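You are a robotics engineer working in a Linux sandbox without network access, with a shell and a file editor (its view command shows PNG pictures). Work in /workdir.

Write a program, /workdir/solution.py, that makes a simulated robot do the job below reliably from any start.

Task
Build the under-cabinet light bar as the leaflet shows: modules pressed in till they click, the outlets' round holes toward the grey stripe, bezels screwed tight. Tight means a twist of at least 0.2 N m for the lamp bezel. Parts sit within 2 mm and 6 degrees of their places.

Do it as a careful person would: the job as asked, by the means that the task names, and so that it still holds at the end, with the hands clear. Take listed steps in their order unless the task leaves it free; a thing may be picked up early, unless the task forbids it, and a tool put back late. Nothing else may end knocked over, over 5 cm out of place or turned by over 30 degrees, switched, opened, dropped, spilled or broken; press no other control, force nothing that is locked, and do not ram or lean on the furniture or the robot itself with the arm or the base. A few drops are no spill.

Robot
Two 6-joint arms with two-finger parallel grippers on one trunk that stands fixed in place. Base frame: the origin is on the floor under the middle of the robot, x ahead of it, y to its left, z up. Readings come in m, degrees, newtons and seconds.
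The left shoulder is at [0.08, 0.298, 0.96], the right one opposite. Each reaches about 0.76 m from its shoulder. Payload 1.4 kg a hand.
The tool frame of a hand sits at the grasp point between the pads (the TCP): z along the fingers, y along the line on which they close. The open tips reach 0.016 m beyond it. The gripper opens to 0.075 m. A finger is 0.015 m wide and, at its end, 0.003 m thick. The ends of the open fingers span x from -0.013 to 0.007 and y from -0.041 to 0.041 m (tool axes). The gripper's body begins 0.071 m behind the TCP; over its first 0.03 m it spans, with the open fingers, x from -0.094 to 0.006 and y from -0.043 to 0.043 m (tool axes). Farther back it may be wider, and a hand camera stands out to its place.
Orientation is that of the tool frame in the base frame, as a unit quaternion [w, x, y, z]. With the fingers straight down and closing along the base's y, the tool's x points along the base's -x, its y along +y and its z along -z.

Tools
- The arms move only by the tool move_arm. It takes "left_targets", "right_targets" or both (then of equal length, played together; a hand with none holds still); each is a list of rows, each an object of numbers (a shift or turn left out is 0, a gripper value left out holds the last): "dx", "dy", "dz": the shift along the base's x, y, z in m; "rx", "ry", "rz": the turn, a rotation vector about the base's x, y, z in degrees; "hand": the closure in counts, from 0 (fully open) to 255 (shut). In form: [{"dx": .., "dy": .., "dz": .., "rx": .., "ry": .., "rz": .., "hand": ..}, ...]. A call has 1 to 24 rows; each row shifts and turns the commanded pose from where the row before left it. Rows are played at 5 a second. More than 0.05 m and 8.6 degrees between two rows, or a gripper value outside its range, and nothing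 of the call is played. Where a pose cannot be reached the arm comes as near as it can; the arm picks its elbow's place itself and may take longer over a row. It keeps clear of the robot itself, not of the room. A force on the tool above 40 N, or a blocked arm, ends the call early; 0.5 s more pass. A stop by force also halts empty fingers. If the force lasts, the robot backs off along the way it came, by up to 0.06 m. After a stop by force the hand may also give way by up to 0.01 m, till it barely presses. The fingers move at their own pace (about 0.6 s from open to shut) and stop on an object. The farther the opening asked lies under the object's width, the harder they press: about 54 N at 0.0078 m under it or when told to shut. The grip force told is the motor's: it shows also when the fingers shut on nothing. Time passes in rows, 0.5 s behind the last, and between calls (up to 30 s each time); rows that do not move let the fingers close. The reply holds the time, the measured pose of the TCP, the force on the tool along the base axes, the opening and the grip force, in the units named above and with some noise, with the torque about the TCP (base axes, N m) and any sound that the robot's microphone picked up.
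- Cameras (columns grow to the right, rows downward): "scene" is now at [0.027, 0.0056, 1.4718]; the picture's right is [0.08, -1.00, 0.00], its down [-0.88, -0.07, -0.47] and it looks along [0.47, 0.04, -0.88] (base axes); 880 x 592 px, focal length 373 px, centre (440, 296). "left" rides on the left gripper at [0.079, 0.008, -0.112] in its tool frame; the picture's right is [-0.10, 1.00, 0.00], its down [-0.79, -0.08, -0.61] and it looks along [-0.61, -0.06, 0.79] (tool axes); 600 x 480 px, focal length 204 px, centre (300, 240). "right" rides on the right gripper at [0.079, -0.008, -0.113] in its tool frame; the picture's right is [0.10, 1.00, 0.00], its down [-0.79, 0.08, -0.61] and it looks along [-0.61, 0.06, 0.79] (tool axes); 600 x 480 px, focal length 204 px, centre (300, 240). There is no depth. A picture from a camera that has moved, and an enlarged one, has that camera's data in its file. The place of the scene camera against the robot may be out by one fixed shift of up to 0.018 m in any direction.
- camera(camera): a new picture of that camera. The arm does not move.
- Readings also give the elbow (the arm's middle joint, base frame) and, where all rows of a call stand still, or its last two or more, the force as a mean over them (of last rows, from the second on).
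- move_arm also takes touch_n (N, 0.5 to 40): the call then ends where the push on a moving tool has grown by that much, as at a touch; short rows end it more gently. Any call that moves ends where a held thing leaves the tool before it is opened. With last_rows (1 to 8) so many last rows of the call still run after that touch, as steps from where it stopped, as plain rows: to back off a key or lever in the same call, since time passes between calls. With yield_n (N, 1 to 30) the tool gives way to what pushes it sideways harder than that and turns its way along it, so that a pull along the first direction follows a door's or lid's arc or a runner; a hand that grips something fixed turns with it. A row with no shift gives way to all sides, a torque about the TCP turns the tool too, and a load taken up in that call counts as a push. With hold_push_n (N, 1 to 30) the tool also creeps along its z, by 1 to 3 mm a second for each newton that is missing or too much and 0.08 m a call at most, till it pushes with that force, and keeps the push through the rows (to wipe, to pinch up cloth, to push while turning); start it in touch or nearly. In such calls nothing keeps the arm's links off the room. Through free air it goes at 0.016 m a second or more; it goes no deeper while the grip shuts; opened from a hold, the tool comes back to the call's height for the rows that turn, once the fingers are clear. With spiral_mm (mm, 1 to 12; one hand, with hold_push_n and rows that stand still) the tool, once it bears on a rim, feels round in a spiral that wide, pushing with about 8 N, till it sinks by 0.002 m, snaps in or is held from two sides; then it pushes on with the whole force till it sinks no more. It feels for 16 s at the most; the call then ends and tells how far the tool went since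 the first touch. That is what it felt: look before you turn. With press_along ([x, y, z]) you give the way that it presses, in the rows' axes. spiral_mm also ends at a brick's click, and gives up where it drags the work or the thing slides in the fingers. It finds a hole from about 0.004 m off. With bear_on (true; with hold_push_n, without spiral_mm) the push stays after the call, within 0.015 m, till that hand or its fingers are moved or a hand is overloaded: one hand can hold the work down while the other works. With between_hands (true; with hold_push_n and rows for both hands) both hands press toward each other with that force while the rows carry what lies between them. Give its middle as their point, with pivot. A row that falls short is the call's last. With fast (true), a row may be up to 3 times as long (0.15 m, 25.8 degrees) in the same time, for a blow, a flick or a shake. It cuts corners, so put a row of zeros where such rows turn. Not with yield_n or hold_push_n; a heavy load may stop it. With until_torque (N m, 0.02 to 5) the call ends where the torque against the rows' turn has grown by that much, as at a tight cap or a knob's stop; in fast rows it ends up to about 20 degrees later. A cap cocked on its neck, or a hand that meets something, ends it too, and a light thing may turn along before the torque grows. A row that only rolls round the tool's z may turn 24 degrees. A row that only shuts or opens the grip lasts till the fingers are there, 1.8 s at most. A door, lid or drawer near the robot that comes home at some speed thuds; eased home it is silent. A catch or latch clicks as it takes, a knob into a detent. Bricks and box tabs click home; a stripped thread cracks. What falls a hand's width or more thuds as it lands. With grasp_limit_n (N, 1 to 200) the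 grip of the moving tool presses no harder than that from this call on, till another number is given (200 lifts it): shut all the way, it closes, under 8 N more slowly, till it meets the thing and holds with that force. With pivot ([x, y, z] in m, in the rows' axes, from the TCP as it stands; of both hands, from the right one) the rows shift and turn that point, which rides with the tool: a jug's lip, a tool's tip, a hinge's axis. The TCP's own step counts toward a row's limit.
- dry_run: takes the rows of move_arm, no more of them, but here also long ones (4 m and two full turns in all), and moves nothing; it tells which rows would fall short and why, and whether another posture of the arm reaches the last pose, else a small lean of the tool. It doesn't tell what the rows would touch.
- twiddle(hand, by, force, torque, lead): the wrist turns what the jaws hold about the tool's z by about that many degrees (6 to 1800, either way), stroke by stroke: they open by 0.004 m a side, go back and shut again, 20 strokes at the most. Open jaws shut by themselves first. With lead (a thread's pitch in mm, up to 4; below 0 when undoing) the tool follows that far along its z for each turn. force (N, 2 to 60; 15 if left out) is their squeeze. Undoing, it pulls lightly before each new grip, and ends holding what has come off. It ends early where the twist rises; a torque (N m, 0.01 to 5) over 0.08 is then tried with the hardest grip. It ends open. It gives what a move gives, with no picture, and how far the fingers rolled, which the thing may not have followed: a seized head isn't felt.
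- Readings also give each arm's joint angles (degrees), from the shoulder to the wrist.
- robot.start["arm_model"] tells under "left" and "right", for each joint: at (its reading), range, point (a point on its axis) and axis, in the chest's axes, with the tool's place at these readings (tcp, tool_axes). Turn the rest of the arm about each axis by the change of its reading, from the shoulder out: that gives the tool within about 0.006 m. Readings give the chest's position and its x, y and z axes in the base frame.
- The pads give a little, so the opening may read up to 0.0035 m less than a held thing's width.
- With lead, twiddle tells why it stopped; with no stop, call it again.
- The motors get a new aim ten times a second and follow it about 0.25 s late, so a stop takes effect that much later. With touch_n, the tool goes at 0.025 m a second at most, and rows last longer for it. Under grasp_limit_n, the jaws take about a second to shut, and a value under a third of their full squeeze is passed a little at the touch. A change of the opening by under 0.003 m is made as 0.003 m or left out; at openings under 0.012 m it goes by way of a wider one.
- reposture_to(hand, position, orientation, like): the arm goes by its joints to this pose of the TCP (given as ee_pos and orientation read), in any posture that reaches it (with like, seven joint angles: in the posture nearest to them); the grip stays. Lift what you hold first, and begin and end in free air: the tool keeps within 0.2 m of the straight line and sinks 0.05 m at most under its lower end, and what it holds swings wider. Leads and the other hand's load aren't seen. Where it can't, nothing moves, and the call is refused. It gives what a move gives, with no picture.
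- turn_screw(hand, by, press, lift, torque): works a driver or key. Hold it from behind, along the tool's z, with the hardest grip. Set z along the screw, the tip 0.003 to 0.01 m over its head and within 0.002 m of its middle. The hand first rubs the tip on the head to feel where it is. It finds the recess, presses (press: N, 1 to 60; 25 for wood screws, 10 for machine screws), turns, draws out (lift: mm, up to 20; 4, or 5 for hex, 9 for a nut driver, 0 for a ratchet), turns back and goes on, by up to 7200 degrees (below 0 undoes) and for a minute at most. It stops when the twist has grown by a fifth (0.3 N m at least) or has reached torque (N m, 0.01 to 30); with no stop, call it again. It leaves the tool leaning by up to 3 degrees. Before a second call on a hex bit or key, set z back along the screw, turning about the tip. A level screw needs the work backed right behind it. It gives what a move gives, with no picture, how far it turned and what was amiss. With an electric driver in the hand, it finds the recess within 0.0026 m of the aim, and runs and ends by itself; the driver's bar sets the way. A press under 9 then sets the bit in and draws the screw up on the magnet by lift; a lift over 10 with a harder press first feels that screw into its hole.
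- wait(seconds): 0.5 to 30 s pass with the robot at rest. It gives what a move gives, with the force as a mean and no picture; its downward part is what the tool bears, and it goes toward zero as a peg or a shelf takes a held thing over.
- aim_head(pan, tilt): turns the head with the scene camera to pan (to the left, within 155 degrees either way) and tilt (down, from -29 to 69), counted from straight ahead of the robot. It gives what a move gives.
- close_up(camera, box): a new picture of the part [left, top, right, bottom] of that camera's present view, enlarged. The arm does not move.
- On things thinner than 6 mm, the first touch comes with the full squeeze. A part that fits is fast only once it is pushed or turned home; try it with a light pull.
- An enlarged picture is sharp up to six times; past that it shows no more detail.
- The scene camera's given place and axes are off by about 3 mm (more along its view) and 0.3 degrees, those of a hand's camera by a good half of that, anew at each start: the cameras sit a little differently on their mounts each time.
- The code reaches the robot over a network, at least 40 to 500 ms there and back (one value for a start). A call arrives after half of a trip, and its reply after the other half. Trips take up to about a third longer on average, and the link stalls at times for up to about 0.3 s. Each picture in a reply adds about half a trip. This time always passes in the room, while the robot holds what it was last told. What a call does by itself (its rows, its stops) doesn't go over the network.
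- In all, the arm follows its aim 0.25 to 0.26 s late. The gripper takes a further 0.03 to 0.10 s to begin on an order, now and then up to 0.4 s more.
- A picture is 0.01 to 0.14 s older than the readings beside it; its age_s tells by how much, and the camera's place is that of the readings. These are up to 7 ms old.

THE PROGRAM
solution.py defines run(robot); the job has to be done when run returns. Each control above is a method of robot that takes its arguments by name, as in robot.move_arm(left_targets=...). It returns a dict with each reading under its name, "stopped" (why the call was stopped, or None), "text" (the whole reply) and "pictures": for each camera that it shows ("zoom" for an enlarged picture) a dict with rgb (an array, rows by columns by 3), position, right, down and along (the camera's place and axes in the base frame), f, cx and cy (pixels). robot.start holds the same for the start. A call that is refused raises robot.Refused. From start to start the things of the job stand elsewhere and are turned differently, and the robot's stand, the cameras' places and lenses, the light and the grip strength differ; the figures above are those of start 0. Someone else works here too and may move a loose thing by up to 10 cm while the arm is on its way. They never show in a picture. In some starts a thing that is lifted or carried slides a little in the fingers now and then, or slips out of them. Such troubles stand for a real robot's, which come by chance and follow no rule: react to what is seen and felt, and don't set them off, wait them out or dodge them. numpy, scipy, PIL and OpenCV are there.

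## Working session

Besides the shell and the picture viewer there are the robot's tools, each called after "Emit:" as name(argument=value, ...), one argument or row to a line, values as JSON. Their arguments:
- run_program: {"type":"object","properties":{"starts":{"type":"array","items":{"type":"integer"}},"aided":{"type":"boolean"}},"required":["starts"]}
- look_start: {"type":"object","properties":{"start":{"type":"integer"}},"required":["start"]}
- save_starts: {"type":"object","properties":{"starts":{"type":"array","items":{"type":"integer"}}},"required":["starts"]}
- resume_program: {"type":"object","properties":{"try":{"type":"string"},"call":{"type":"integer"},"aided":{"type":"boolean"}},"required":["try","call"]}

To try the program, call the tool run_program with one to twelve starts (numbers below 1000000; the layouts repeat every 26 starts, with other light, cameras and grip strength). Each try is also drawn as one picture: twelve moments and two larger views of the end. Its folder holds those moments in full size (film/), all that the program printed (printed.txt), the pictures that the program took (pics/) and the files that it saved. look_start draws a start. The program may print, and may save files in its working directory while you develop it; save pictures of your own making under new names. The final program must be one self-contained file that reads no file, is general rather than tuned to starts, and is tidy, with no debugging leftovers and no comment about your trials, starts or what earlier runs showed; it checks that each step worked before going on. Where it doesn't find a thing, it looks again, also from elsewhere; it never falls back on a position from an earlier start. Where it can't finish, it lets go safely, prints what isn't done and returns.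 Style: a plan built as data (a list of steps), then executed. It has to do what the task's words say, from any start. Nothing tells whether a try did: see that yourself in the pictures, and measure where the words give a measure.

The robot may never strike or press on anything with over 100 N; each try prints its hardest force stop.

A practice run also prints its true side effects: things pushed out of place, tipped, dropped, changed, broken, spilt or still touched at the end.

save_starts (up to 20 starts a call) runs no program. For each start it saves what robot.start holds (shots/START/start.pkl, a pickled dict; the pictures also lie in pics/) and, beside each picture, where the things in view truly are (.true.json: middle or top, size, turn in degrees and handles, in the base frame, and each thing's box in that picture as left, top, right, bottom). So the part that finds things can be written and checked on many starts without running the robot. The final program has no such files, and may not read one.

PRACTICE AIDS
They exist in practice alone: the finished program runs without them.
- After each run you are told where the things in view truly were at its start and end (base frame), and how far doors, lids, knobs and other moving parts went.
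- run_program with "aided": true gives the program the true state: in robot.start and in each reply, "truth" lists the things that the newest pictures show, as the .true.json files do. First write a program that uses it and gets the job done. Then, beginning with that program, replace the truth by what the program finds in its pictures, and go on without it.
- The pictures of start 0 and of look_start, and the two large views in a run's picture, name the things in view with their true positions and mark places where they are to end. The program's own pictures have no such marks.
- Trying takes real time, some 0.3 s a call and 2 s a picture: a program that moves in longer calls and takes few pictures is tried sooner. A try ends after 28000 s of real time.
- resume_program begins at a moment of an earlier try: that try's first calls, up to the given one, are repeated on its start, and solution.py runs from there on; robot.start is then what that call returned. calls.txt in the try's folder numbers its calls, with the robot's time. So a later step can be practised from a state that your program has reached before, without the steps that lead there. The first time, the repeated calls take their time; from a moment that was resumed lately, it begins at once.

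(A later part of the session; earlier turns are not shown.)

View /tmp/m0.png

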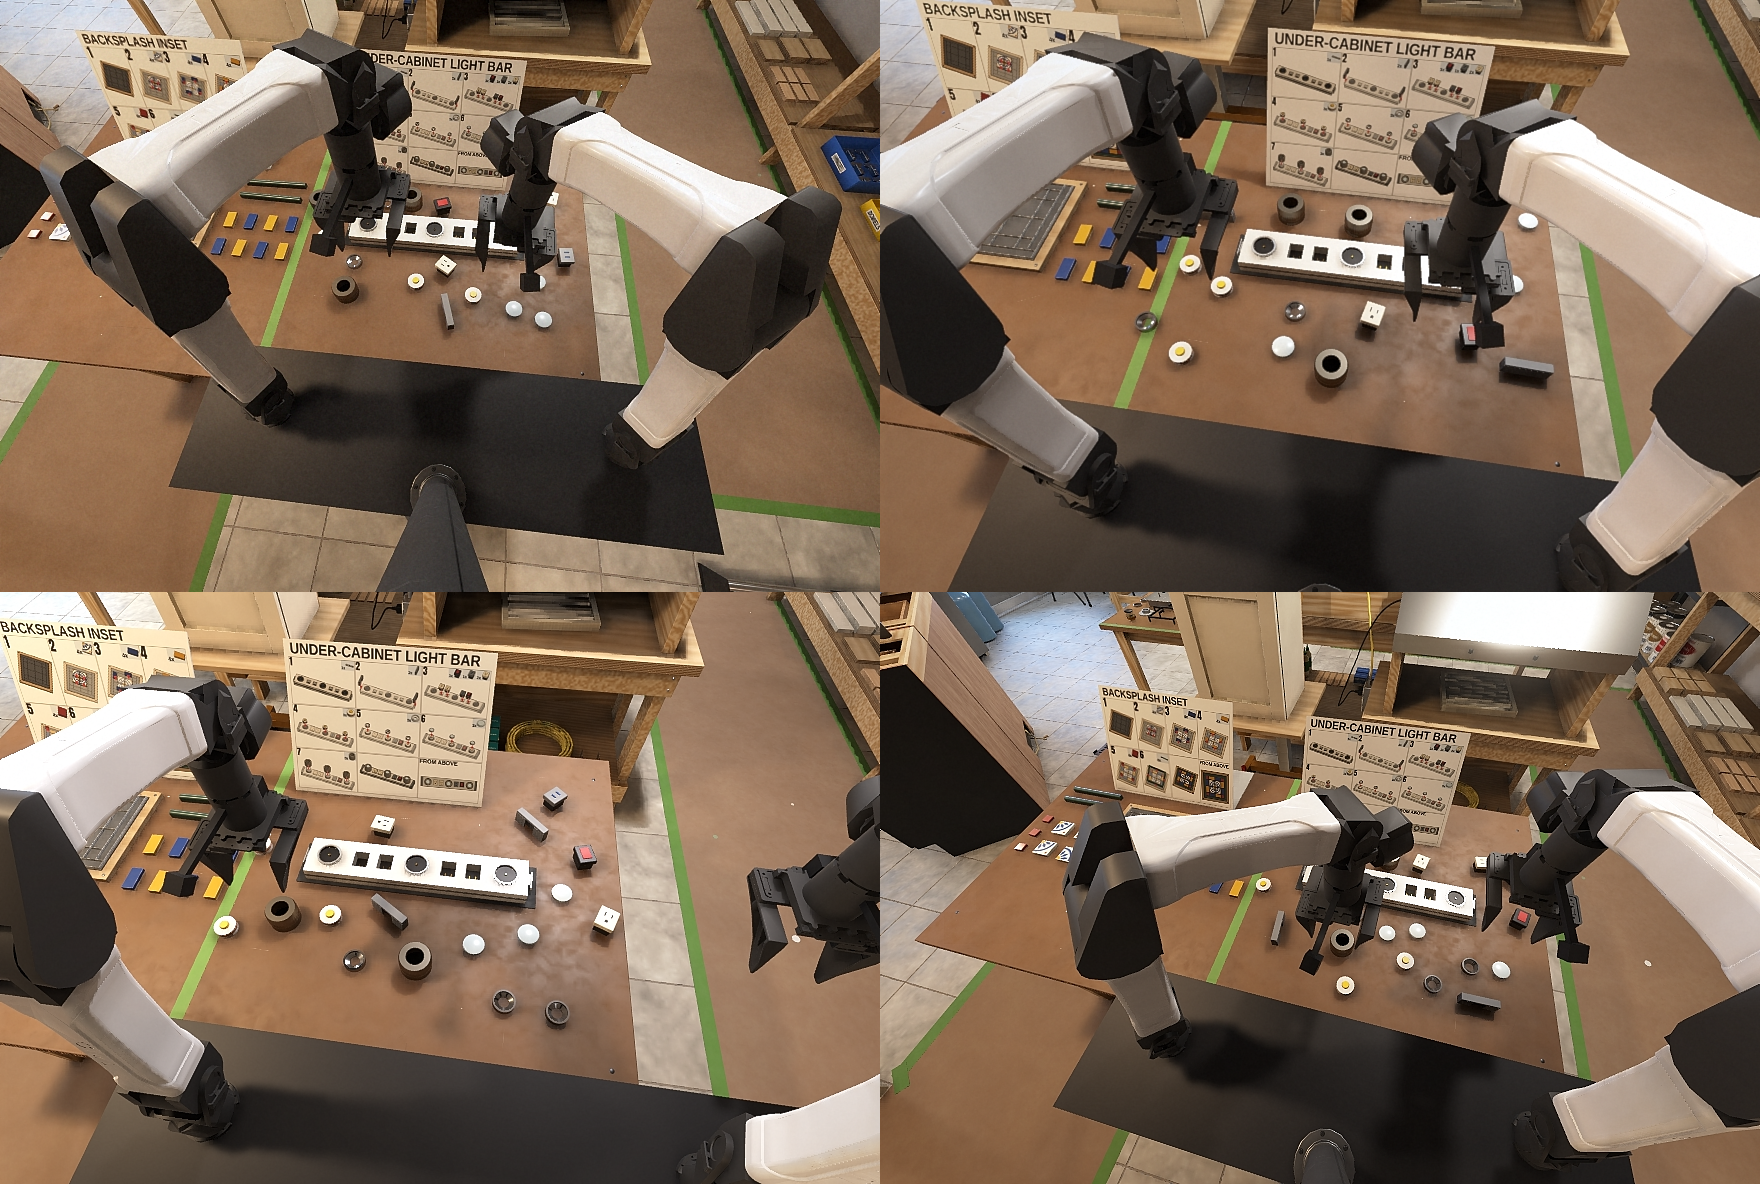

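View /tmp/m1.png

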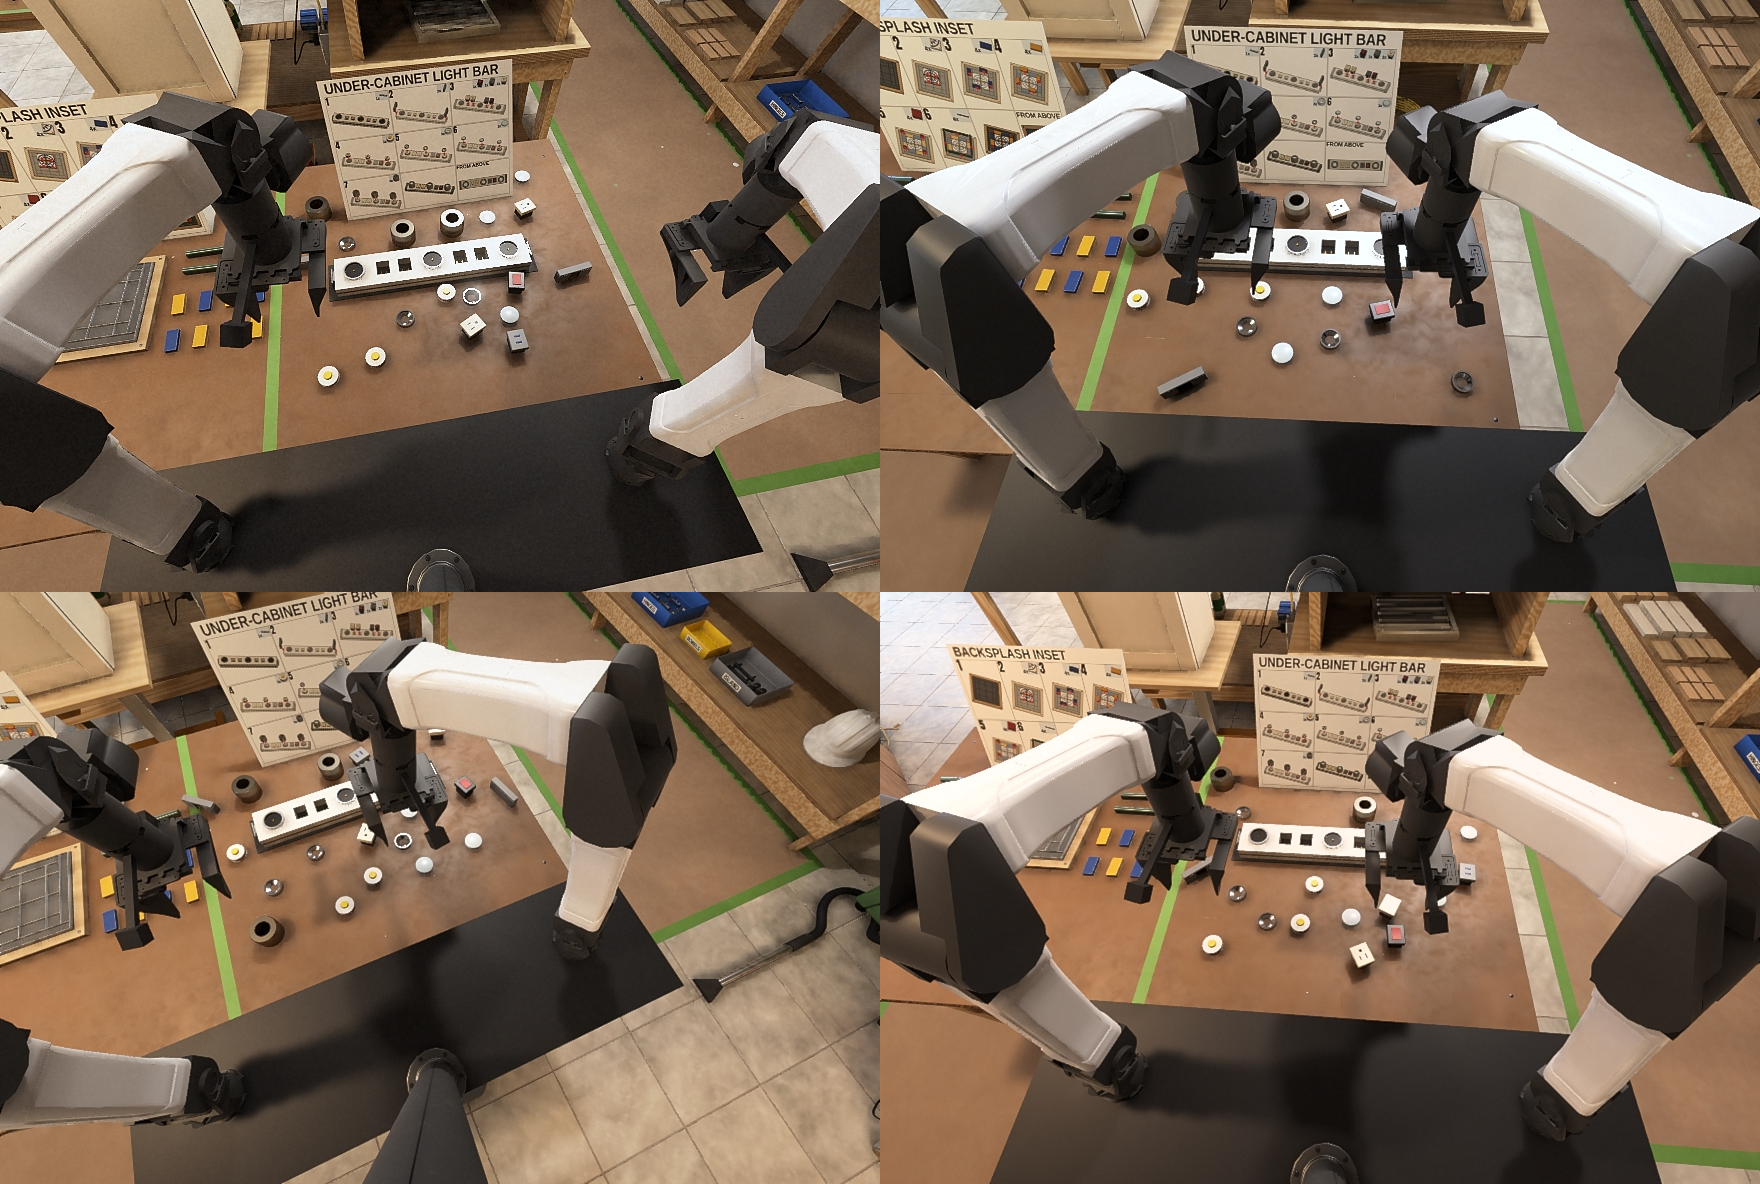

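View /tmp/m2.png

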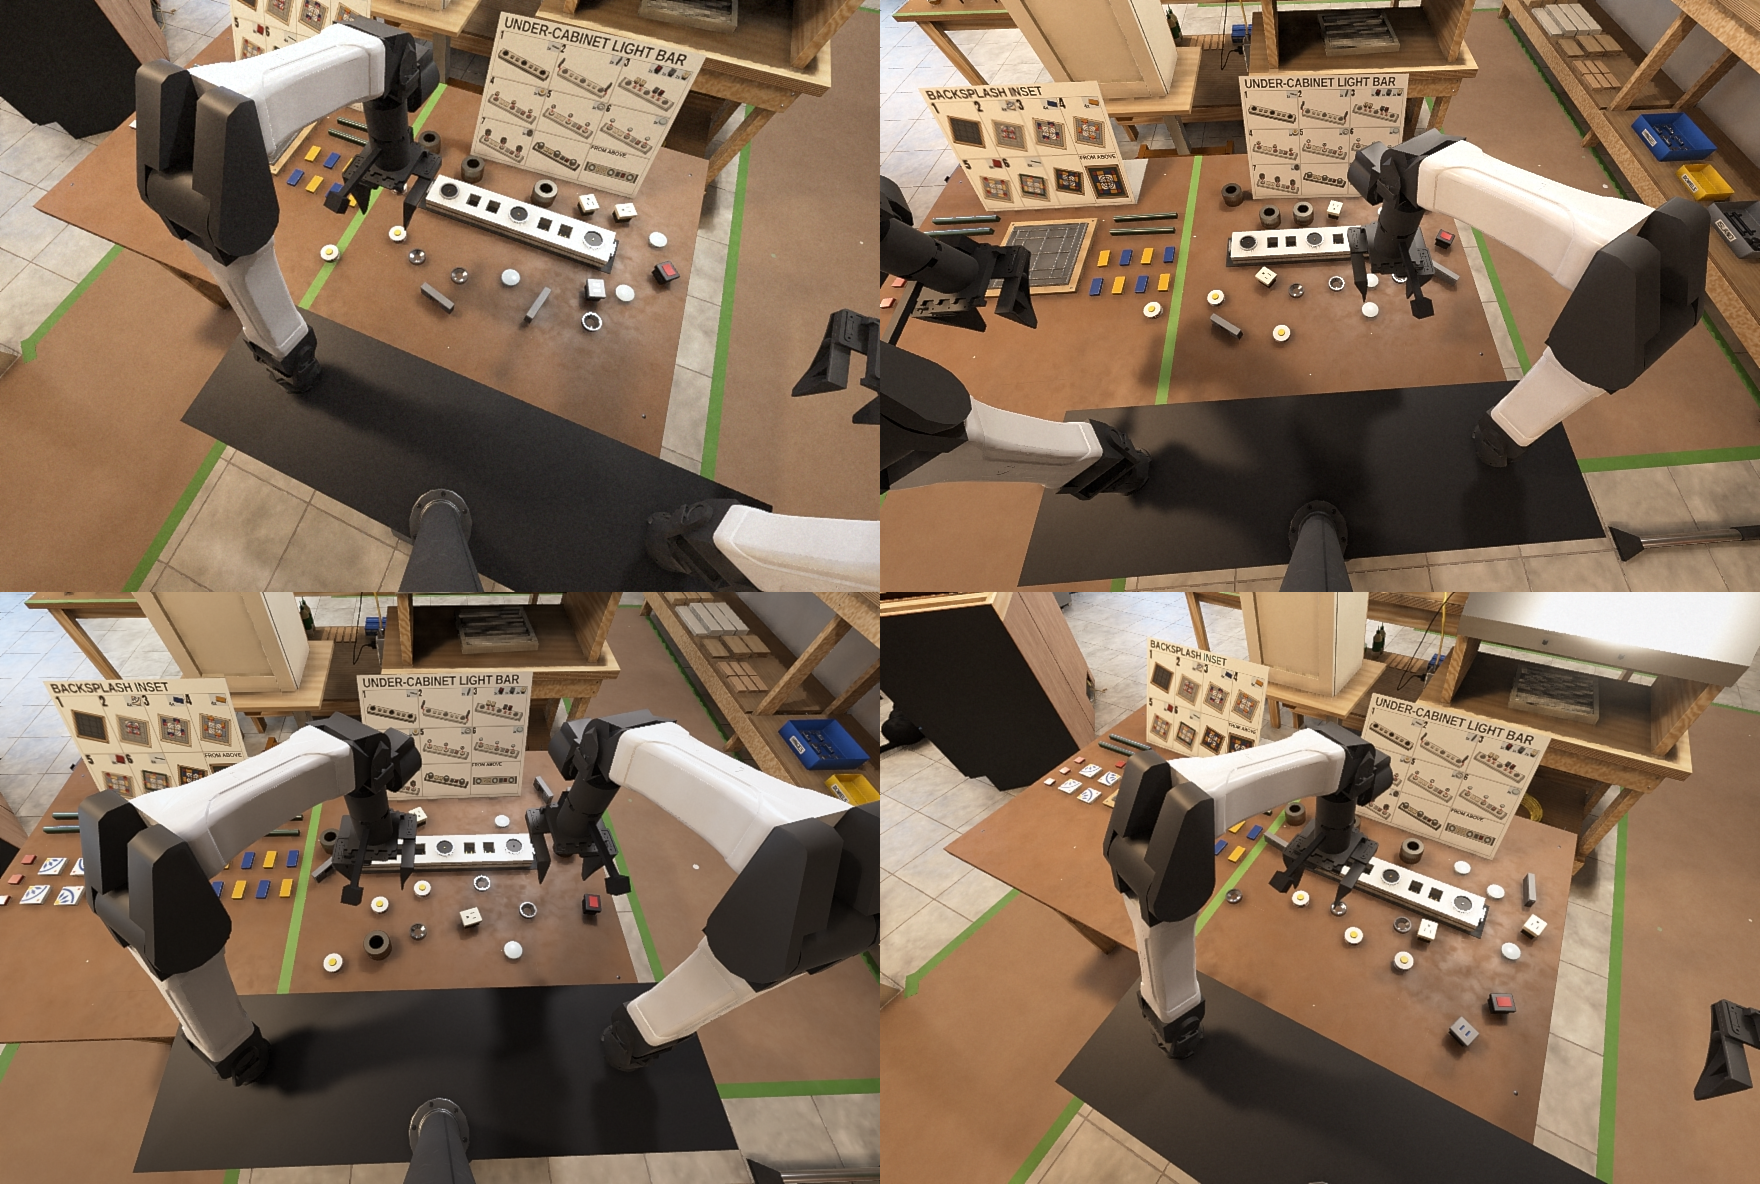

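```bash
cd /workdir; cat > /tmp/m.py <<'EOF'
import json, numpy as np, collections
A=collections.defaultdict(list)
for s in range(0,13):
    t=json.load(open(f'shots/{s}/pics/000_scene.true.json'))
    print(s, [k for k in t if k!='things'], len(t['things']), collections.Counter(x['name'] for x in t['things']))
    for x in t['things']:
        A[x['name']].append(x['centre']+[x['yaw'],x['tilt']]+x['size'])
np.set_printoptions(suppress=True,linewidth=200)
for k,v in A.items():
    v=np.array(v); print(k,len(v)); print(v.min(0)); print(v.max(0))
import matplotlib
EOF
python3 /tmp/m.py; pip list 2>/dev/null; cat runs/002_start0/calls.txt
```

```text
0 ['time_s'] 16 Counter({'reflector': 3, 'frosted lens': 3, 'lamp module': 3, 'lamp bezel': 3, 'end cover': 2, 'outlet module': 2})
1 ['time_s'] 16 Counter({'reflector': 3, 'frosted lens': 3, 'lamp module': 3, 'lamp bezel': 3, 'end cover': 2, 'outlet module': 2})
2 ['time_s'] 16 Counter({'reflector': 3, 'frosted lens': 3, 'lamp module': 3, 'lamp bezel': 3, 'end cover': 2, 'outlet module': 2})
3 ['time_s'] 16 Counter({'reflector': 3, 'frosted lens': 3, 'lamp module': 3, 'lamp bezel': 3, 'end cover': 2, 'outlet module': 2})
4 ['time_s'] 16 Counter({'reflector': 3, 'frosted lens': 3, 'lamp module': 3, 'lamp bezel': 3, 'end cover': 2, 'outlet module': 2})
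5 ['time_s'] 16 Counter({'reflector': 3, 'frosted lens': 3, 'lamp module': 3, 'lamp bezel': 3, 'end cover': 2, 'outlet module': 2})
6 ['time_s'] 16 Counter({'reflector': 3, 'frosted lens': 3, 'lamp module': 3, 'lamp bezel': 3, 'end cover': 2, 'outlet module': 2})
7 ['time_s'] 16 Counter({'reflector': 3, 'frosted lens': 3, 'lamp module': 3, 'lamp bezel': 3, 'end cover': 2, 'outlet module': 2})
8 ['time_s'] 16 Counter({'reflector': 3, 'frosted lens': 3, 'lamp module': 3, 'lamp bezel': 3, 'end cover': 2, 'outlet module': 2})
9 ['time_s'] 16 Counter({'reflector': 3, 'frosted lens': 3, 'lamp module': 3, 'lamp bezel': 3, 'end cover': 2, 'outlet module': 2})
10 ['time_s'] 16 Counter({'reflector': 3, 'frosted lens': 3, 'lamp module': 3, 'lamp bezel': 3, 'end cover': 2, 'outlet module': 2})
11 ['time_s'] 16 Counter({'reflector': 3, 'frosted lens': 3, 'lamp module': 3, 'lamp bezel': 3, 'end cover': 2, 'outlet module': 2})
12 ['time_s'] 16 Counter({'reflector': 3, 'frosted lens': 3, 'lamp module': 3, 'lamp bezel': 3, 'end cover': 2, 'outlet module': 2})
reflector 39
[   0.265   -0.248    0.746 -179.       0.       0.038    0.038    0.011]
[  0.668   0.439   0.746 177.      0.      0.038   0.038   0.011]
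frosted lens 39
[   0.233   -0.358    0.746 -177.       0.       0.039    0.039    0.012]
[  0.768   0.121   0.746 175.      0.      0.039   0.039   0.012]
end cover 26
[   0.24    -0.385    0.755 -180.       0.       0.016    0.08     0.03 ]
[  0.732   0.427   0.755 178.      0.      0.016   0.08    0.03 ]
lamp module 39
[   0.248   -0.1      0.75  -174.       0.       0.039    0.039    0.021]
[  0.641   0.448   0.75  173.      0.      0.039   0.039   0.021]
lamp bezel 39
[   0.283   -0.341    0.759 -131.       0.       0.056    0.056    0.039]
[  0.77    0.433   0.759 175.      0.      0.056   0.056   0.039]
outlet module 26
[   0.304   -0.328    0.756 -164.       0.       0.035    0.042    0.032]
[  0.694   0.207   0.756 171.      0.      0.035   0.042   0.032]
1 0.1 s close_up
2 0.4 s close_up
3 0.6 s close_up
4 0.9 s close_up
5 1.1 s close_up
6 1.4 s close_up
7 1.6 s close_upTraceback (most recent call last):
  File "/tmp/m.py", line 11, in <module>
    import matplotlib
ModuleNotFoundError: No module named 'matplotlib'
```

Emit:
look_start(
  start=3,
)

```text
time_s: 0.0
left_ee_pos: [0.3363, 0.3066, 0.9666]
left_orientation: [0.001, 0.008, 1.0, 0.0]
left_ft_force: [0.5, -0.5, 0.2]
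left_ft_torque: [-0.02, -0.05, 0.0]
left_finger_gap: 0.075
left_grip_force: 0.2
left_joint angles: [-1.0, 10.5, 0.0, 96.2, 73.2, 90.0, -2.0]
left_elbow: [0.128, 0.3009, 1.22]
right_ee_pos: [0.3004, -0.3948, 0.9643]
right_orientation: [-0.009, 0.004, 1.0, 0.0]
right_ft_force: [-0.2, 0.9, 0.5]
right_ft_torque: [0.0, -0.01, 0.04]
right_finger_gap: 0.075
right_grip_force: 0.1
right_joint angles: [-18.4, 7.0, 0.0, 100.9, 73.0, 90.3, -17.9]
right_elbow: [0.11, -0.3161, 1.222]
chest position: [0.0, -0.0001, 0.9601]
chest axes: [[1.0, 0.0004, 0.0], [-0.0004, 1.0, 0.0], [0.0, 0.0, 1.0]]
head pan, tilt: [8.2, 57.6]
pictures: runs/003_start3/pics/000_scene.png, runs/003_start3/pics/000_right.png, runs/003_start3/pics/000_left.png
```

View /workdir/runs/003_start3/pics/000_scene.png

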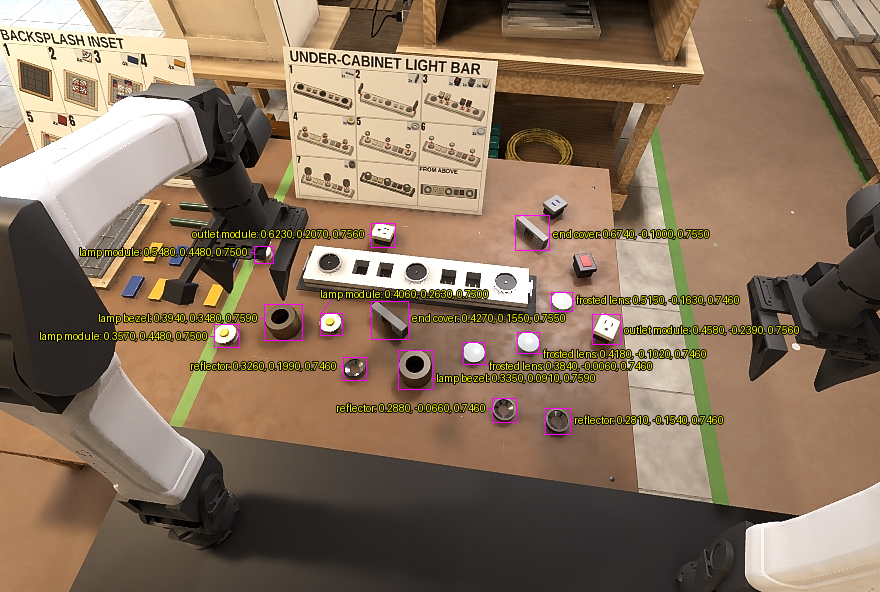

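```bash
cd /workdir; python3 -c "
import numpy, scipy, cv2, PIL
print(numpy.__version__, scipy.__version__, cv2.__version__, PIL.__version__)
"; which gcc g++ cc clang; python3 -m pip list 2>/dev/null; df -h /workdir /tmp; lscpu | head -20
```

```text
2.3.5 1.16.1 4.12.0 12.3.0
Filesystem      Size  Used Avail Use% Mounted on
/dev/vda        252G  1.4G   80G   2% /
/dev/vda        252G  1.4G   80G   2% /which: no gcc in (/usr/local/sbin:/usr/local/bin:/usr/sbin:/usr/bin:/sbin:/bin)
which: no g++ in (/usr/local/sbin:/usr/local/bin:/usr/sbin:/usr/bin:/sbin:/bin)
which: no cc in (/usr/local/sbin:/usr/local/bin:/usr/sbin:/usr/bin:/sbin:/bin)
which: no clang in (/usr/local/sbin:/usr/local/bin:/usr/sbin:/usr/bin:/sbin:/bin)
bash: lscpu: command not found
```

```bash
cd /workdir; cat > solution.py <<'EOF'
import numpy as np, time, os, sys
def show(r, tag):
    print('---', tag, {k: v for k, v in r.items() if k not in ('pictures', 'text', 'truth', 'arm_model') and not k.startswith('right')}, list(r.get('pictures', {})), type(r.get('pictures')))
def run(robot):
    print(os.getcwd(), os.listdir('.'), os.cpu_count(), sys.version)
    print([a for a in dir(robot) if not a.startswith('_')])
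    show(robot.start, 'start')
    t = time.time()
    r = robot.move_arm(left_targets=[{}]); show(r, 'zero'); print(time.time() - t); t = time.time()
    print(r['text'])
    r = robot.move_arm(left_targets=[{}]); show(r, 'zero'); print(time.time() - t); t = time.time()
    r = robot.move_arm(left_targets=[{'dy': 0.04}] * 5); show(r, 'y+0.2'); print(time.time() - t); t = time.time()
    r = robot.wait(seconds=1); show(r, 'wait'); print(time.time() - t); t = time.time()
    r = robot.move_arm(left_targets=[{'dy': 0.002}]); show(r, 'y+2mm'); print(time.time() - t); t = time.time()
    r = robot.move_arm(left_targets=[{'dy': -0.002}]); show(r, 'y-2mm'); print(time.time() - t); t = time.time()
    r = robot.move_arm(left_targets=[{'dx': 0.002}]); show(r, 'x+2mm'); print(time.time() - t); t = time.time()
    r = robot.move_arm(left_targets=[{'dx': 0.002}]); show(r, 'x+2mm'); print(time.time() - t); t = time.time()
    r = robot.move_arm(left_targets=[{'dx': 0.002}]); show(r, 'x+2mm'); print(time.time() - t); t = time.time()
    r = robot.move_arm(left_targets=[{'dz': 0.002}]); show(r, 'z+2mm'); print(time.time() - t); t = time.time()
    r = robot.move_arm(left_targets=[{'dz': 0.002}]); show(r, 'z+2mm'); print(time.time() - t); t = time.time()
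    r = robot.dry_run(left_targets=[{'dx': 0.24, 'dy': -0.366, 'dz': -0.2}]); print(r); print(time.time() - t); t = time.time()
    r = robot.dry_run(left_targets=[{'dx': 0.24, 'dy': -0.166, 'dz': -0.2}]); print(r['text']); print(time.time() - t); t = time.time()
    r = robot.dry_run(left_targets=[{'dx': 0.44, 'dy': -0.166, 'dz': -0.2, 'ry': -50}]); print(r['text']); print(time.time() - t); t = time.time()
    r = robot.move_arm(left_targets=[{'dy': 0.03, 'dx': -0.015}] * 5, right_targets=[{'dy': -0.03, 'dx': -0.015}] * 5); show(r, 'park'); print(time.time() - t); t = time.time()
    r = robot.aim_head(pan=5, tilt=55); show(r, 'head'); print(time.time() - t); t = time.time()
    r = robot.camera(camera='scene'); show(r, 'cam'); print(time.time() - t); t = time.time()
EOF
```

```text
(no output)
```

Emit:
run_program(
  starts=[0],
)

```text
start 0: the program ran to its end; ended at 15 s after 17 calls; force stops 0; side effects: none; picture: runs/004_start0/film.png
truly, at the start (base frame, m): reflector middle [0.64, 0.439, 0.746], turned 83.0 degrees; frosted lens middle [0.233, -0.004, 0.746], turned -53.0 degrees; reflector middle [0.545, 0.397, 0.746], turned 177.0 degrees; frosted lens middle [0.401, 0.008, 0.746], turned 61.0 degrees; reflector middle [0.423, -0.074, 0.746], turned 30.0 degrees; frosted lens middle [0.473, -0.243, 0.746], turned -138.0 degrees; end cover middle [0.666, -0.216, 0.755], turned 18.0 degrees; end cover middle [0.319, 0.384, 0.755], turned -103.0 degrees; lamp module middle [0.428, 0.439, 0.75], turned 69.0 degrees; lamp bezel middle [0.645, 0.313, 0.759], turned -62.0 degrees; lamp module middle [0.445, 0.112, 0.75], turned 93.0 degrees; lamp bezel middle [0.359, 0.244, 0.759], turned 144.0 degrees; lamp module middle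 [0.641, 0.231, 0.75], turned 41.0 degrees; lamp bezel middle [0.645, 0.058, 0.759], turned -21.0 degrees; outlet module middle [0.569, -0.187, 0.756], turned -15.0 degrees; outlet module middle [0.433, -0.147, 0.756], turned -127.0 degrees
truly, at the end (base frame, m): reflector middle [0.64, 0.439, 0.746], turned 83.0 degrees; frosted lens middle [0.233, -0.004, 0.746], turned -53.0 degrees; reflector middle [0.545, 0.397, 0.746], turned 177.0 degrees; frosted lens middle [0.401, 0.008, 0.746], turned 61.0 degrees; reflector middle [0.423, -0.074, 0.746], turned 30.0 degrees; frosted lens middle [0.473, -0.243, 0.746], turned -138.0 degrees; end cover middle [0.666, -0.216, 0.755], turned 18.0 degrees; end cover middle [0.319, 0.384, 0.755], turned -103.0 degrees; lamp module middle [0.428, 0.439, 0.75], turned 69.0 degrees; lamp bezel middle [0.645, 0.313, 0.759], turned -62.0 degrees; lamp module middle [0.445, 0.112, 0.75], turned 93.0 degrees; lamp bezel middle [0.359, 0.244, 0.759], turned 144.0 degrees; lamp module middle [0.641, 0.231, 0.75], turned 41.0 degrees; lamp bezel middle [0.645, 0.058, 0.759], turned -21.0 degrees; outlet module middle [0.569, -0.187, 0.756], turned -15.0 degrees; outlet module middle [0.433, -0.147, 0.756], turned -127.0 degrees
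8458418846130371
--- z+2mm {'stopped': None, 'time_s': 11.1, 'left_ee_pos': [0.291, 0.4674, 1.0104], 'left_orientation': [0.0, 0.002, 1.0, 0.0], 'left_ft_force': [-5.1, -3.0, -4.0], 'left_ft_torque': [0.09, -0.01, -0.03], 'left_finger_gap': 0.075, 'left_grip_force': 0.0, 'left_joint angles': [-31.3, 11.3, 0.0, 85.2, 83.5, 90.0, -31.5], 'left_elbow': [0.1208, 0.3371, 1.2189], "left joints allow a turn about the tool's z of": [90.0, -160.0], 'chest position': [0.0002, -0.0001, 0.96], 'chest axes': [[1.0, 0.0, 0.0], [0.0, 1.0, 0.0], [0.0, 0.0, 1.0]], 'head pan, tilt': [4.4, 61.7]} [] <class 'dict'>
0.8791921138763428
{'stopped': None, 'text': 'left hand would fall short: row 1 (row 1: joint 4 at its end (1 is at the shoulder); short by 0.04 m and 0.0 degrees; no clear posture reaches the last pose from here; it does with the tool turned by [0.0, -15.0, 0.0] degrees about the base axes)', 'left hand would fall short': 'row 1 (row 1: joint 4 at its end (1 is at the shoulder); short by 0.04 m and 0.0 degrees; no clear posture reaches the last pose from here; it does with the tool turned by [0.0, -15.0, 0.0] degrees about the base axes)', 'pictures': {}}
0.43935418128967285
every row is in reach
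0.18850088119506836
every row is in reach
0.16966938972473145
--- park {'stopped': None, 'time_s': 13.2, 'left_ee_pos': [0.2197, 0.6129, 1.0101], 'left_orientation': [0.002, -0.012, 1.0, 0.004], 'left_ft_force': [-4.3, -5.6, -3.3], 'left_ft_torque': [0.01, -0.05, 0.07], 'left_finger_gap': 0.075, 'left_grip_force': 0.0, 'left_joint angles': [-56.9, 23.4, 0.0, 69.4, 86.8, 90.1, -55.6], 'left_elbow': [0.128, 0.405, 1.202], "left joints allow a turn about the tool's z of": [60.0, 0.0], 'chest position': [0.0002, -0.0001, 0.96], 'chest axes': [[1.0, 0.0, 0.0001], [0.0, 1.0, 0.0], [-0.0001, 0.0, 1.0]], 'head pan, tilt': [4.4, 61.7]} [] <class 'dict'>
1.6411328315734863
--- head {'stopped': None, 'time_s': 14.4, 'left_ee_pos': [0.2177, 0.6137, 1.0107], 'left_orientation': [0.0, -0.003, 1.0, 0.002], 'left_ft_force': [-3.7, -6.3, -4.0], 'left_ft_torque': [0.08, 0.02, 0.07], 'left_finger_gap': 0.075, 'left_grip_force': 0.1, 'left_joint angles': [-57.2, 23.4, 0.0, 69.2, 87.2, 90.1, -57.0], 'left_elbow': [0.128, 0.405, 1.202], 'chest position': [0.0002, -0.0001, 0.96], 'chest axes': [[1.0, 0.0, 0.0], [0.0, 1.0, 0.0], [0.0, 0.0, 1.0]], 'head pan, tilt': [5.0, 55.0]} [] <class 'dict'>
1.0601086616516113
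--- cam {'stopped': None, 'taken': ''} ['scene'] <class 'dict'>
1.1131312847137451
```

```bash
cd /workdir; d=$(ls -d runs/* | tail -1); cat $d/printed.txt; ls $d/pics; cat $d/calls.txt
```

```text
/workdir/runs/004_start0 ['.link', 'solution.py', 'printed.txt', 'pics'] 2 3.13.15 (main, Aug  5 2026, 12:25:43) [GCC 15.3.0]
['Refused', 'start']
--- start {'stopped': None, 'time_s': 0.0, 'left_ee_pos': [0.2893, 0.2663, 1.0066], 'left_orientation': [0.001, 0.003, 1.0, -0.005], 'left_ft_force': [0.0, 0.4, 0.0], 'left_ft_torque': [-0.02, 0.02, 0.03], 'left_finger_gap': 0.075, 'left_grip_force': 0.0, 'left_joint angles': [6.7, 0.8, 0.0, 97.7, 81.4, 89.4, 6.4], 'left_elbow': [0.0829, 0.2971, 1.2238], 'chest position': [0.0002, -0.0001, 0.96], 'chest axes': [[1.0, 0.0, 0.0], [0.0, 1.0, 0.0], [0.0, 0.0, 1.0]], 'head pan, tilt': [4.4, 61.7]} ['scene', 'right', 'left'] <class 'dict'>
--- zero {'stopped': None, 'time_s': 0.8, 'left_ee_pos': [0.2893, 0.2664, 1.0066], 'left_orientation': [0.001, 0.002, 1.0, -0.006], 'left_ft_force': [-0.8, 0.1, -0.1], 'left_mean force': [0.03, 0.15, 0.16], 'left_ft_torque': [0.0, 0.01, 0.02], 'left_finger_gap': 0.075, 'left_grip_force': 0.0, 'left_joint angles': [6.7, 0.8, 0.0, 97.7, 81.4, 89.4, 6.4], 'left_elbow': [0.0829, 0.2971, 1.2238], "left joints allow a turn about the tool's z of": [130.0, -120.0], 'chest position': [0.0002, -0.0001, 0.96], 'chest axes': [[1.0, 0.0, 0.0], [0.0, 1.0, 0.0], [0.0, 0.0, 1.0]], 'head pan, tilt': [4.4, 61.7]} [] <class 'dict'>
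0.7920074462890625
time_s: 0.8
left_ee_pos: [0.2893, 0.2664, 1.0066]
left_orientation: [0.001, 0.002, 1.0, -0.006]
left_ft_force: [-0.8, 0.1, -0.1]
left_mean force: [0.03, 0.15, 0.16]
left_ft_torque: [0.0, 0.01, 0.02]
left_finger_gap: 0.075
left_grip_force: 0.0
left_joint angles: [6.7, 0.8, 0.0, 97.7, 81.4, 89.4, 6.4]
left_elbow: [0.0829, 0.2971, 1.2238]
right_ee_pos: [0.3059, -0.3783, 0.9641]
right_orientation: [-0.011, 0.005, 1.0, -0.003]
right_ft_force: [-0.5, 1.0, 0.4]
right_mean force: [0.03, 0.6, 0.1]
right_ft_torque: [0.0, 0.0, 0.02]
right_finger_gap: 0.075
right_grip_force: 0.0
right_joint angles: [-14.8, 7.2, 0.0, 100.7, 73.1, 90.7, -14.2]
right_elbow: [0.1121, -0.314, 1.2219]
left joints allow a turn about the tool's z of: [130.0, -120.0]
chest position: [0.0002, -0.0001, 0.96]
chest axes: [[1.0, 0.0, 0.0], [0.0, 1.0, 0.0], [0.0, 0.0, 1.0]]
head pan, tilt: [4.4, 61.7]
--- zero {'stopped': None, 'time_s': 1.7, 'left_ee_pos': [0.2893, 0.2664, 1.0066], 'left_orientation': [0.001, 0.002, 1.0, -0.006], 'left_ft_force': [0.2, 0.5, 0.1], 'left_mean force': [0.05, 0.6, 0.16], 'left_ft_torque': [0.02, 0.05, 0.03], 'left_finger_gap': 0.075, 'left_grip_force': 0.1, 'left_joint angles': [6.7, 0.8, 0.0, 97.7, 81.4, 89.4, 6.4], 'left_elbow': [0.0829, 0.2971, 1.2238], "left joints allow a turn about the tool's z of": [130.0, -120.0], 'chest position': [0.0002, -0.0001, 0.96], 'chest axes': [[1.0, 0.0, 0.0], [0.0, 1.0, 0.0], [0.0, 0.0, 1.0]], 'head pan, tilt': [4.4, 61.7]} [] <class 'dict'>
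0.7366347312927246
--- y+0.2 {'stopped': None, 'time_s': 3.4, 'left_ee_pos': [0.2875, 0.4631, 1.0058], 'left_orientation': [0.001, -0.017, 1.0, 0.002], 'left_ft_force': [-3.6, -2.0, -3.0], 'left_ft_torque': [-0.03, -0.04, 0.09], 'left_finger_gap': 0.075, 'left_grip_force': 0.1, 'left_joint angles': [-31.2, 10.0, 0.0, 87.7, 82.1, 90.1, -29.2], 'left_elbow': [0.1162, 0.3341, 1.2199], "left joints allow a turn about the tool's z of": [80.0, -160.0], 'chest position': [0.0002, 0.0, 0.96], 'chest axes': [[1.0, 0.0, 0.0], [0.0, 1.0, -0.0001], [0.0, 0.0001, 1.0]], 'head pan, tilt': [4.4, 61.7]} [] <class 'dict'>
1.473938226699829
--- wait {'stopped': None, 'time_s': 5.0, 'left_ee_pos': [0.2865, 0.466, 1.0072], 'left_orientation': [0.0, -0.002, 1.0, 0.0], 'left_ft_force': [-4.1, -3.2, -3.0], 'left_mean force': [-4.24, -3.12, -3.27], 'left_ft_torque': [0.06, -0.02, 0.06], 'left_finger_gap': 0.075, 'left_grip_force': 0.0, 'left_joint angles': [-31.6, 10.2, 0.0, 87.2, 82.6, 90.0, -31.3], 'left_elbow': [0.117, 0.3351, 1.2199], 'chest position': [0.0002, -0.0001, 0.96], 'chest axes': [[1.0, 0.0, 0.0], [0.0, 1.0, 0.0], [0.0, 0.0, 1.0]], 'head pan, tilt': [4.4, 61.7]} [] <class 'dict'>
1.7419745922088623
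--- y+2mm {'stopped': None, 'time_s': 5.9, 'left_ee_pos': [0.2864, 0.4665, 1.0071], 'left_orientation': [-0.001, -0.001, 1.0, 0.0], 'left_ft_force': [-5.5, -3.1, -4.3], 'left_ft_torque': [0.12, -0.02, 0.04], 'left_finger_gap': 0.075, 'left_grip_force': 0.0, 'left_joint angles': [-31.6, 10.3, 0.0, 87.2, 82.6, 90.0, -31.5], 'left_elbow': [0.117, 0.3351, 1.2199], "left joints allow a turn about the tool's z of": [80.0, -160.0], 'chest position': [0.0002, -0.0001, 0.96], 'chest axes': [[1.0, 0.0, 0.0], [0.0, 1.0, 0.0], [0.0, 0.0, 1.0]], 'head pan, tilt': [4.4, 61.7]} [] <class 'dict'>
0.8003959655761719
--- y-2mm {'stopped': None, 'time_s': 6.7, 'left_ee_pos': [0.2867, 0.4661, 1.0072], 'left_orientation': [-0.001, 0.0, 1.0, 0.0], 'left_ft_force': [-3.6, -3.0, -2.2], 'left_ft_torque': [0.07, -0.05, 0.02], 'left_finger_gap': 0.075, 'left_grip_force': 0.0, 'left_joint angles': [-31.5, 10.3, 0.0, 87.2, 82.6, 90.0, -31.5], 'left_elbow': [0.117, 0.3351, 1.2199], "left joints allow a turn about the tool's z of": [80.0, -160.0], 'chest position': [0.0002, -0.0001, 0.96], 'chest axes': [[1.0, 0.0, 0.0], [0.0, 1.0, 0.0], [0.0, 0.0, 1.0]], 'head pan, tilt': [4.4, 61.7]} [] <class 'dict'>
1.1612310409545898
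--- x+2mm {'stopped': None, 'time_s': 7.6, 'left_ee_pos': [0.287, 0.4657, 1.0068], 'left_orientation': [-0.001, 0.001, 1.0, 0.0], 'left_ft_force': [-4.6, -3.3, -3.9], 'left_ft_torque': [0.04, 0.01, 0.04], 'left_finger_gap': 0.075, 'left_grip_force': 0.0, 'left_joint angles': [-31.4, 10.3, 0.0, 87.2, 82.6, 90.0, -31.5], 'left_elbow': [0.117, 0.3351, 1.2199], "left joints allow a turn about the tool's z of": [80.0, -160.0], 'chest position': [0.0002, -0.0001, 0.96], 'chest axes': [[1.0, 0.0, 0.0], [0.0, 1.0, 0.0], [0.0, 0.0, 1.0]], 'head pan, tilt': [4.4, 61.7]} [] <class 'dict'>
0.8173208236694336
--- x+2mm {'stopped': None, 'time_s': 8.5, 'left_ee_pos': [0.2892, 0.4668, 1.0069], 'left_orientation': [-0.001, 0.001, 1.0, 0.0], 'left_ft_force': [-5.7, -2.6, -4.2], 'left_ft_torque': [0.04, 0.03, 0.01], 'left_finger_gap': 0.075, 'left_grip_force': 0.1, 'left_joint angles': [-31.4, 10.9, 0.0, 86.6, 82.6, 90.0, -31.5], 'left_elbow': [0.1198, 0.3361, 1.219], "left joints allow a turn about the tool's z of": [90.0, -160.0], 'chest position': [0.0002, -0.0001, 0.96], 'chest axes': [[1.0, 0.0, 0.0], [0.0, 1.0, 0.0], [0.0, 0.0, 1.0]], 'head pan, tilt': [4.4, 61.7]} [] <class 'dict'>
0.848710298538208
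--- x+2mm {'stopped': None, 'time_s': 9.3, 'left_ee_pos': [0.291, 0.4675, 1.0068], 'left_orientation': [-0.001, 0.001, 1.0, 0.0], 'left_ft_force': [-5.3, -3.5, -3.1], 'left_ft_torque': [0.02, 0.01, -0.03], 'left_finger_gap': 0.075, 'left_grip_force': 0.1, 'left_joint angles': [-31.3, 11.2, 0.0, 86.1, 82.7, 90.0, -31.5], 'left_elbow': [0.1208, 0.3371, 1.2189], "left joints allow a turn about the tool's z of": [90.0, -160.0], 'chest position': [0.0002, -0.0001, 0.96], 'chest axes': [[1.0, 0.0, 0.0], [0.0, 1.0, 0.0], [0.0, 0.0, 1.0]], 'head pan, tilt': [4.4, 61.7]} [] <class 'dict'>
0.8942410945892334
--- z+2mm {'stopped': None, 'time_s': 10.2, 'left_ee_pos': [0.2911, 0.4676, 1.0082], 'left_orientation': [0.0, 0.002, 1.0, 0.0], 'left_ft_force': [-5.2, -2.0, -4.0], 'left_ft_torque': [0.07, -0.02, -0.01], 'left_finger_gap': 0.075, 'left_grip_force': 0.0, 'left_joint angles': [-31.3, 11.3, 0.0, 85.7, 83.0, 90.0, -31.5], 'left_elbow': [0.1208, 0.3371, 1.2189], "left joints allow a turn about the tool's z of": [90.0, -160.0], 'chest position': [0.0002, -0.0001, 0.96], 'chest axes': [[1.0, 0.0, 0.0], [0.0, 1.0, 0.0], [0.0, 0.0, 1.0]], 'head pan, tilt': [4.4, 61.7]} [] <class 'dict'>
0.8458418846130371
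--- z+2mm {'stopped': None, 'time_s': 11.1, 'left_ee_pos': [0.291, 0.4674, 1.0104], 'left_orientation': [0.0, 0.002, 1.0, 0.0], 'left_ft_force': [-5.1, -3.0, -4.0], 'left_ft_torque': [0.09, -0.01, -0.03], 'left_finger_gap': 0.075, 'left_grip_force': 0.0, 'left_joint angles': [-31.3, 11.3, 0.0, 85.2, 83.5, 90.0, -31.5], 'left_elbow': [0.1208, 0.3371, 1.2189], "left joints allow a turn about the tool's z of": [90.0, -160.0], 'chest position': [0.0002, -0.0001, 0.96], 'chest axes': [[1.0, 0.0, 0.0], [0.0, 1.0, 0.0], [0.0, 0.0, 1.0]], 'head pan, tilt': [4.4, 61.7]} [] <class 'dict'>
0.8791921138763428
{'stopped': None, 'text': 'left hand would fall short: row 1 (row 1: joint 4 at its end (1 is at the shoulder); short by 0.04 m and 0.0 degrees; no clear posture reaches the last pose from here; it does with the tool turned by [0.0, -15.0, 0.0] degrees about the base axes)', 'left hand would fall short': 'row 1 (row 1: joint 4 at its end (1 is at the shoulder); short by 0.04 m and 0.0 degrees; no clear posture reaches the last pose from here; it does with the tool turned by [0.0, -15.0, 0.0] degrees about the base axes)', 'pictures': {}}
0.43935418128967285
every row is in reach
0.18850088119506836
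every row is in reach
0.16966938972473145
--- park {'stopped': None, 'time_s': 13.2, 'left_ee_pos': [0.2197, 0.6129, 1.0101], 'left_orientation': [0.002, -0.012, 1.0, 0.004], 'left_ft_force': [-4.3, -5.6, -3.3], 'left_ft_torque': [0.01, -0.05, 0.07], 'left_finger_gap': 0.075, 'left_grip_force': 0.0, 'left_joint angles': [-56.9, 23.4, 0.0, 69.4, 86.8, 90.1, -55.6], 'left_elbow': [0.128, 0.405, 1.202], "left joints allow a turn about the tool's z of": [60.0, 0.0], 'chest position': [0.0002, -0.0001, 0.96], 'chest axes': [[1.0, 0.0, 0.0001], [0.0, 1.0, 0.0], [-0.0001, 0.0, 1.0]], 'head pan, tilt': [4.4, 61.7]} [] <class 'dict'>
1.6411328315734863
--- head {'stopped': None, 'time_s': 14.4, 'left_ee_pos': [0.2177, 0.6137, 1.0107], 'left_orientation': [0.0, -0.003, 1.0, 0.002], 'left_ft_force': [-3.7, -6.3, -4.0], 'left_ft_torque': [0.08, 0.02, 0.07], 'left_finger_gap': 0.075, 'left_grip_force': 0.1, 'left_joint angles': [-57.2, 23.4, 0.0, 69.2, 87.2, 90.1, -57.0], 'left_elbow': [0.128, 0.405, 1.202], 'chest position': [0.0002, -0.0001, 0.96], 'chest axes': [[1.0, 0.0, 0.0], [0.0, 1.0, 0.0], [0.0, 0.0, 1.0]], 'head pan, tilt': [5.0, 55.0]} [] <class 'dict'>
1.0601086616516113
--- cam {'stopped': None, 'taken': ''} ['scene'] <class 'dict'>
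1.1131312847137451
000_left.json
000_left.png
000_right.json
000_right.png
000_scene.json
000_scene.png
019_scene.json
019_scene.png
1 0.8 s move_arm
2 1.7 s move_arm
3 3.4 s move_arm
4 5.0 s wait
5 5.9 s move_arm
6 6.7 s move_arm
7 7.6 s move_arm
8 8.5 s move_arm
9 9.3 s move_arm
10 10.2 s move_arm
11 11.1 s move_arm
12 11.2 s dry_run
13 11.4 s dry_run
14 11.5 s dry_run
15 13.2 s move_arm
16 14.4 s aim_head
17 14.6 s camera
```

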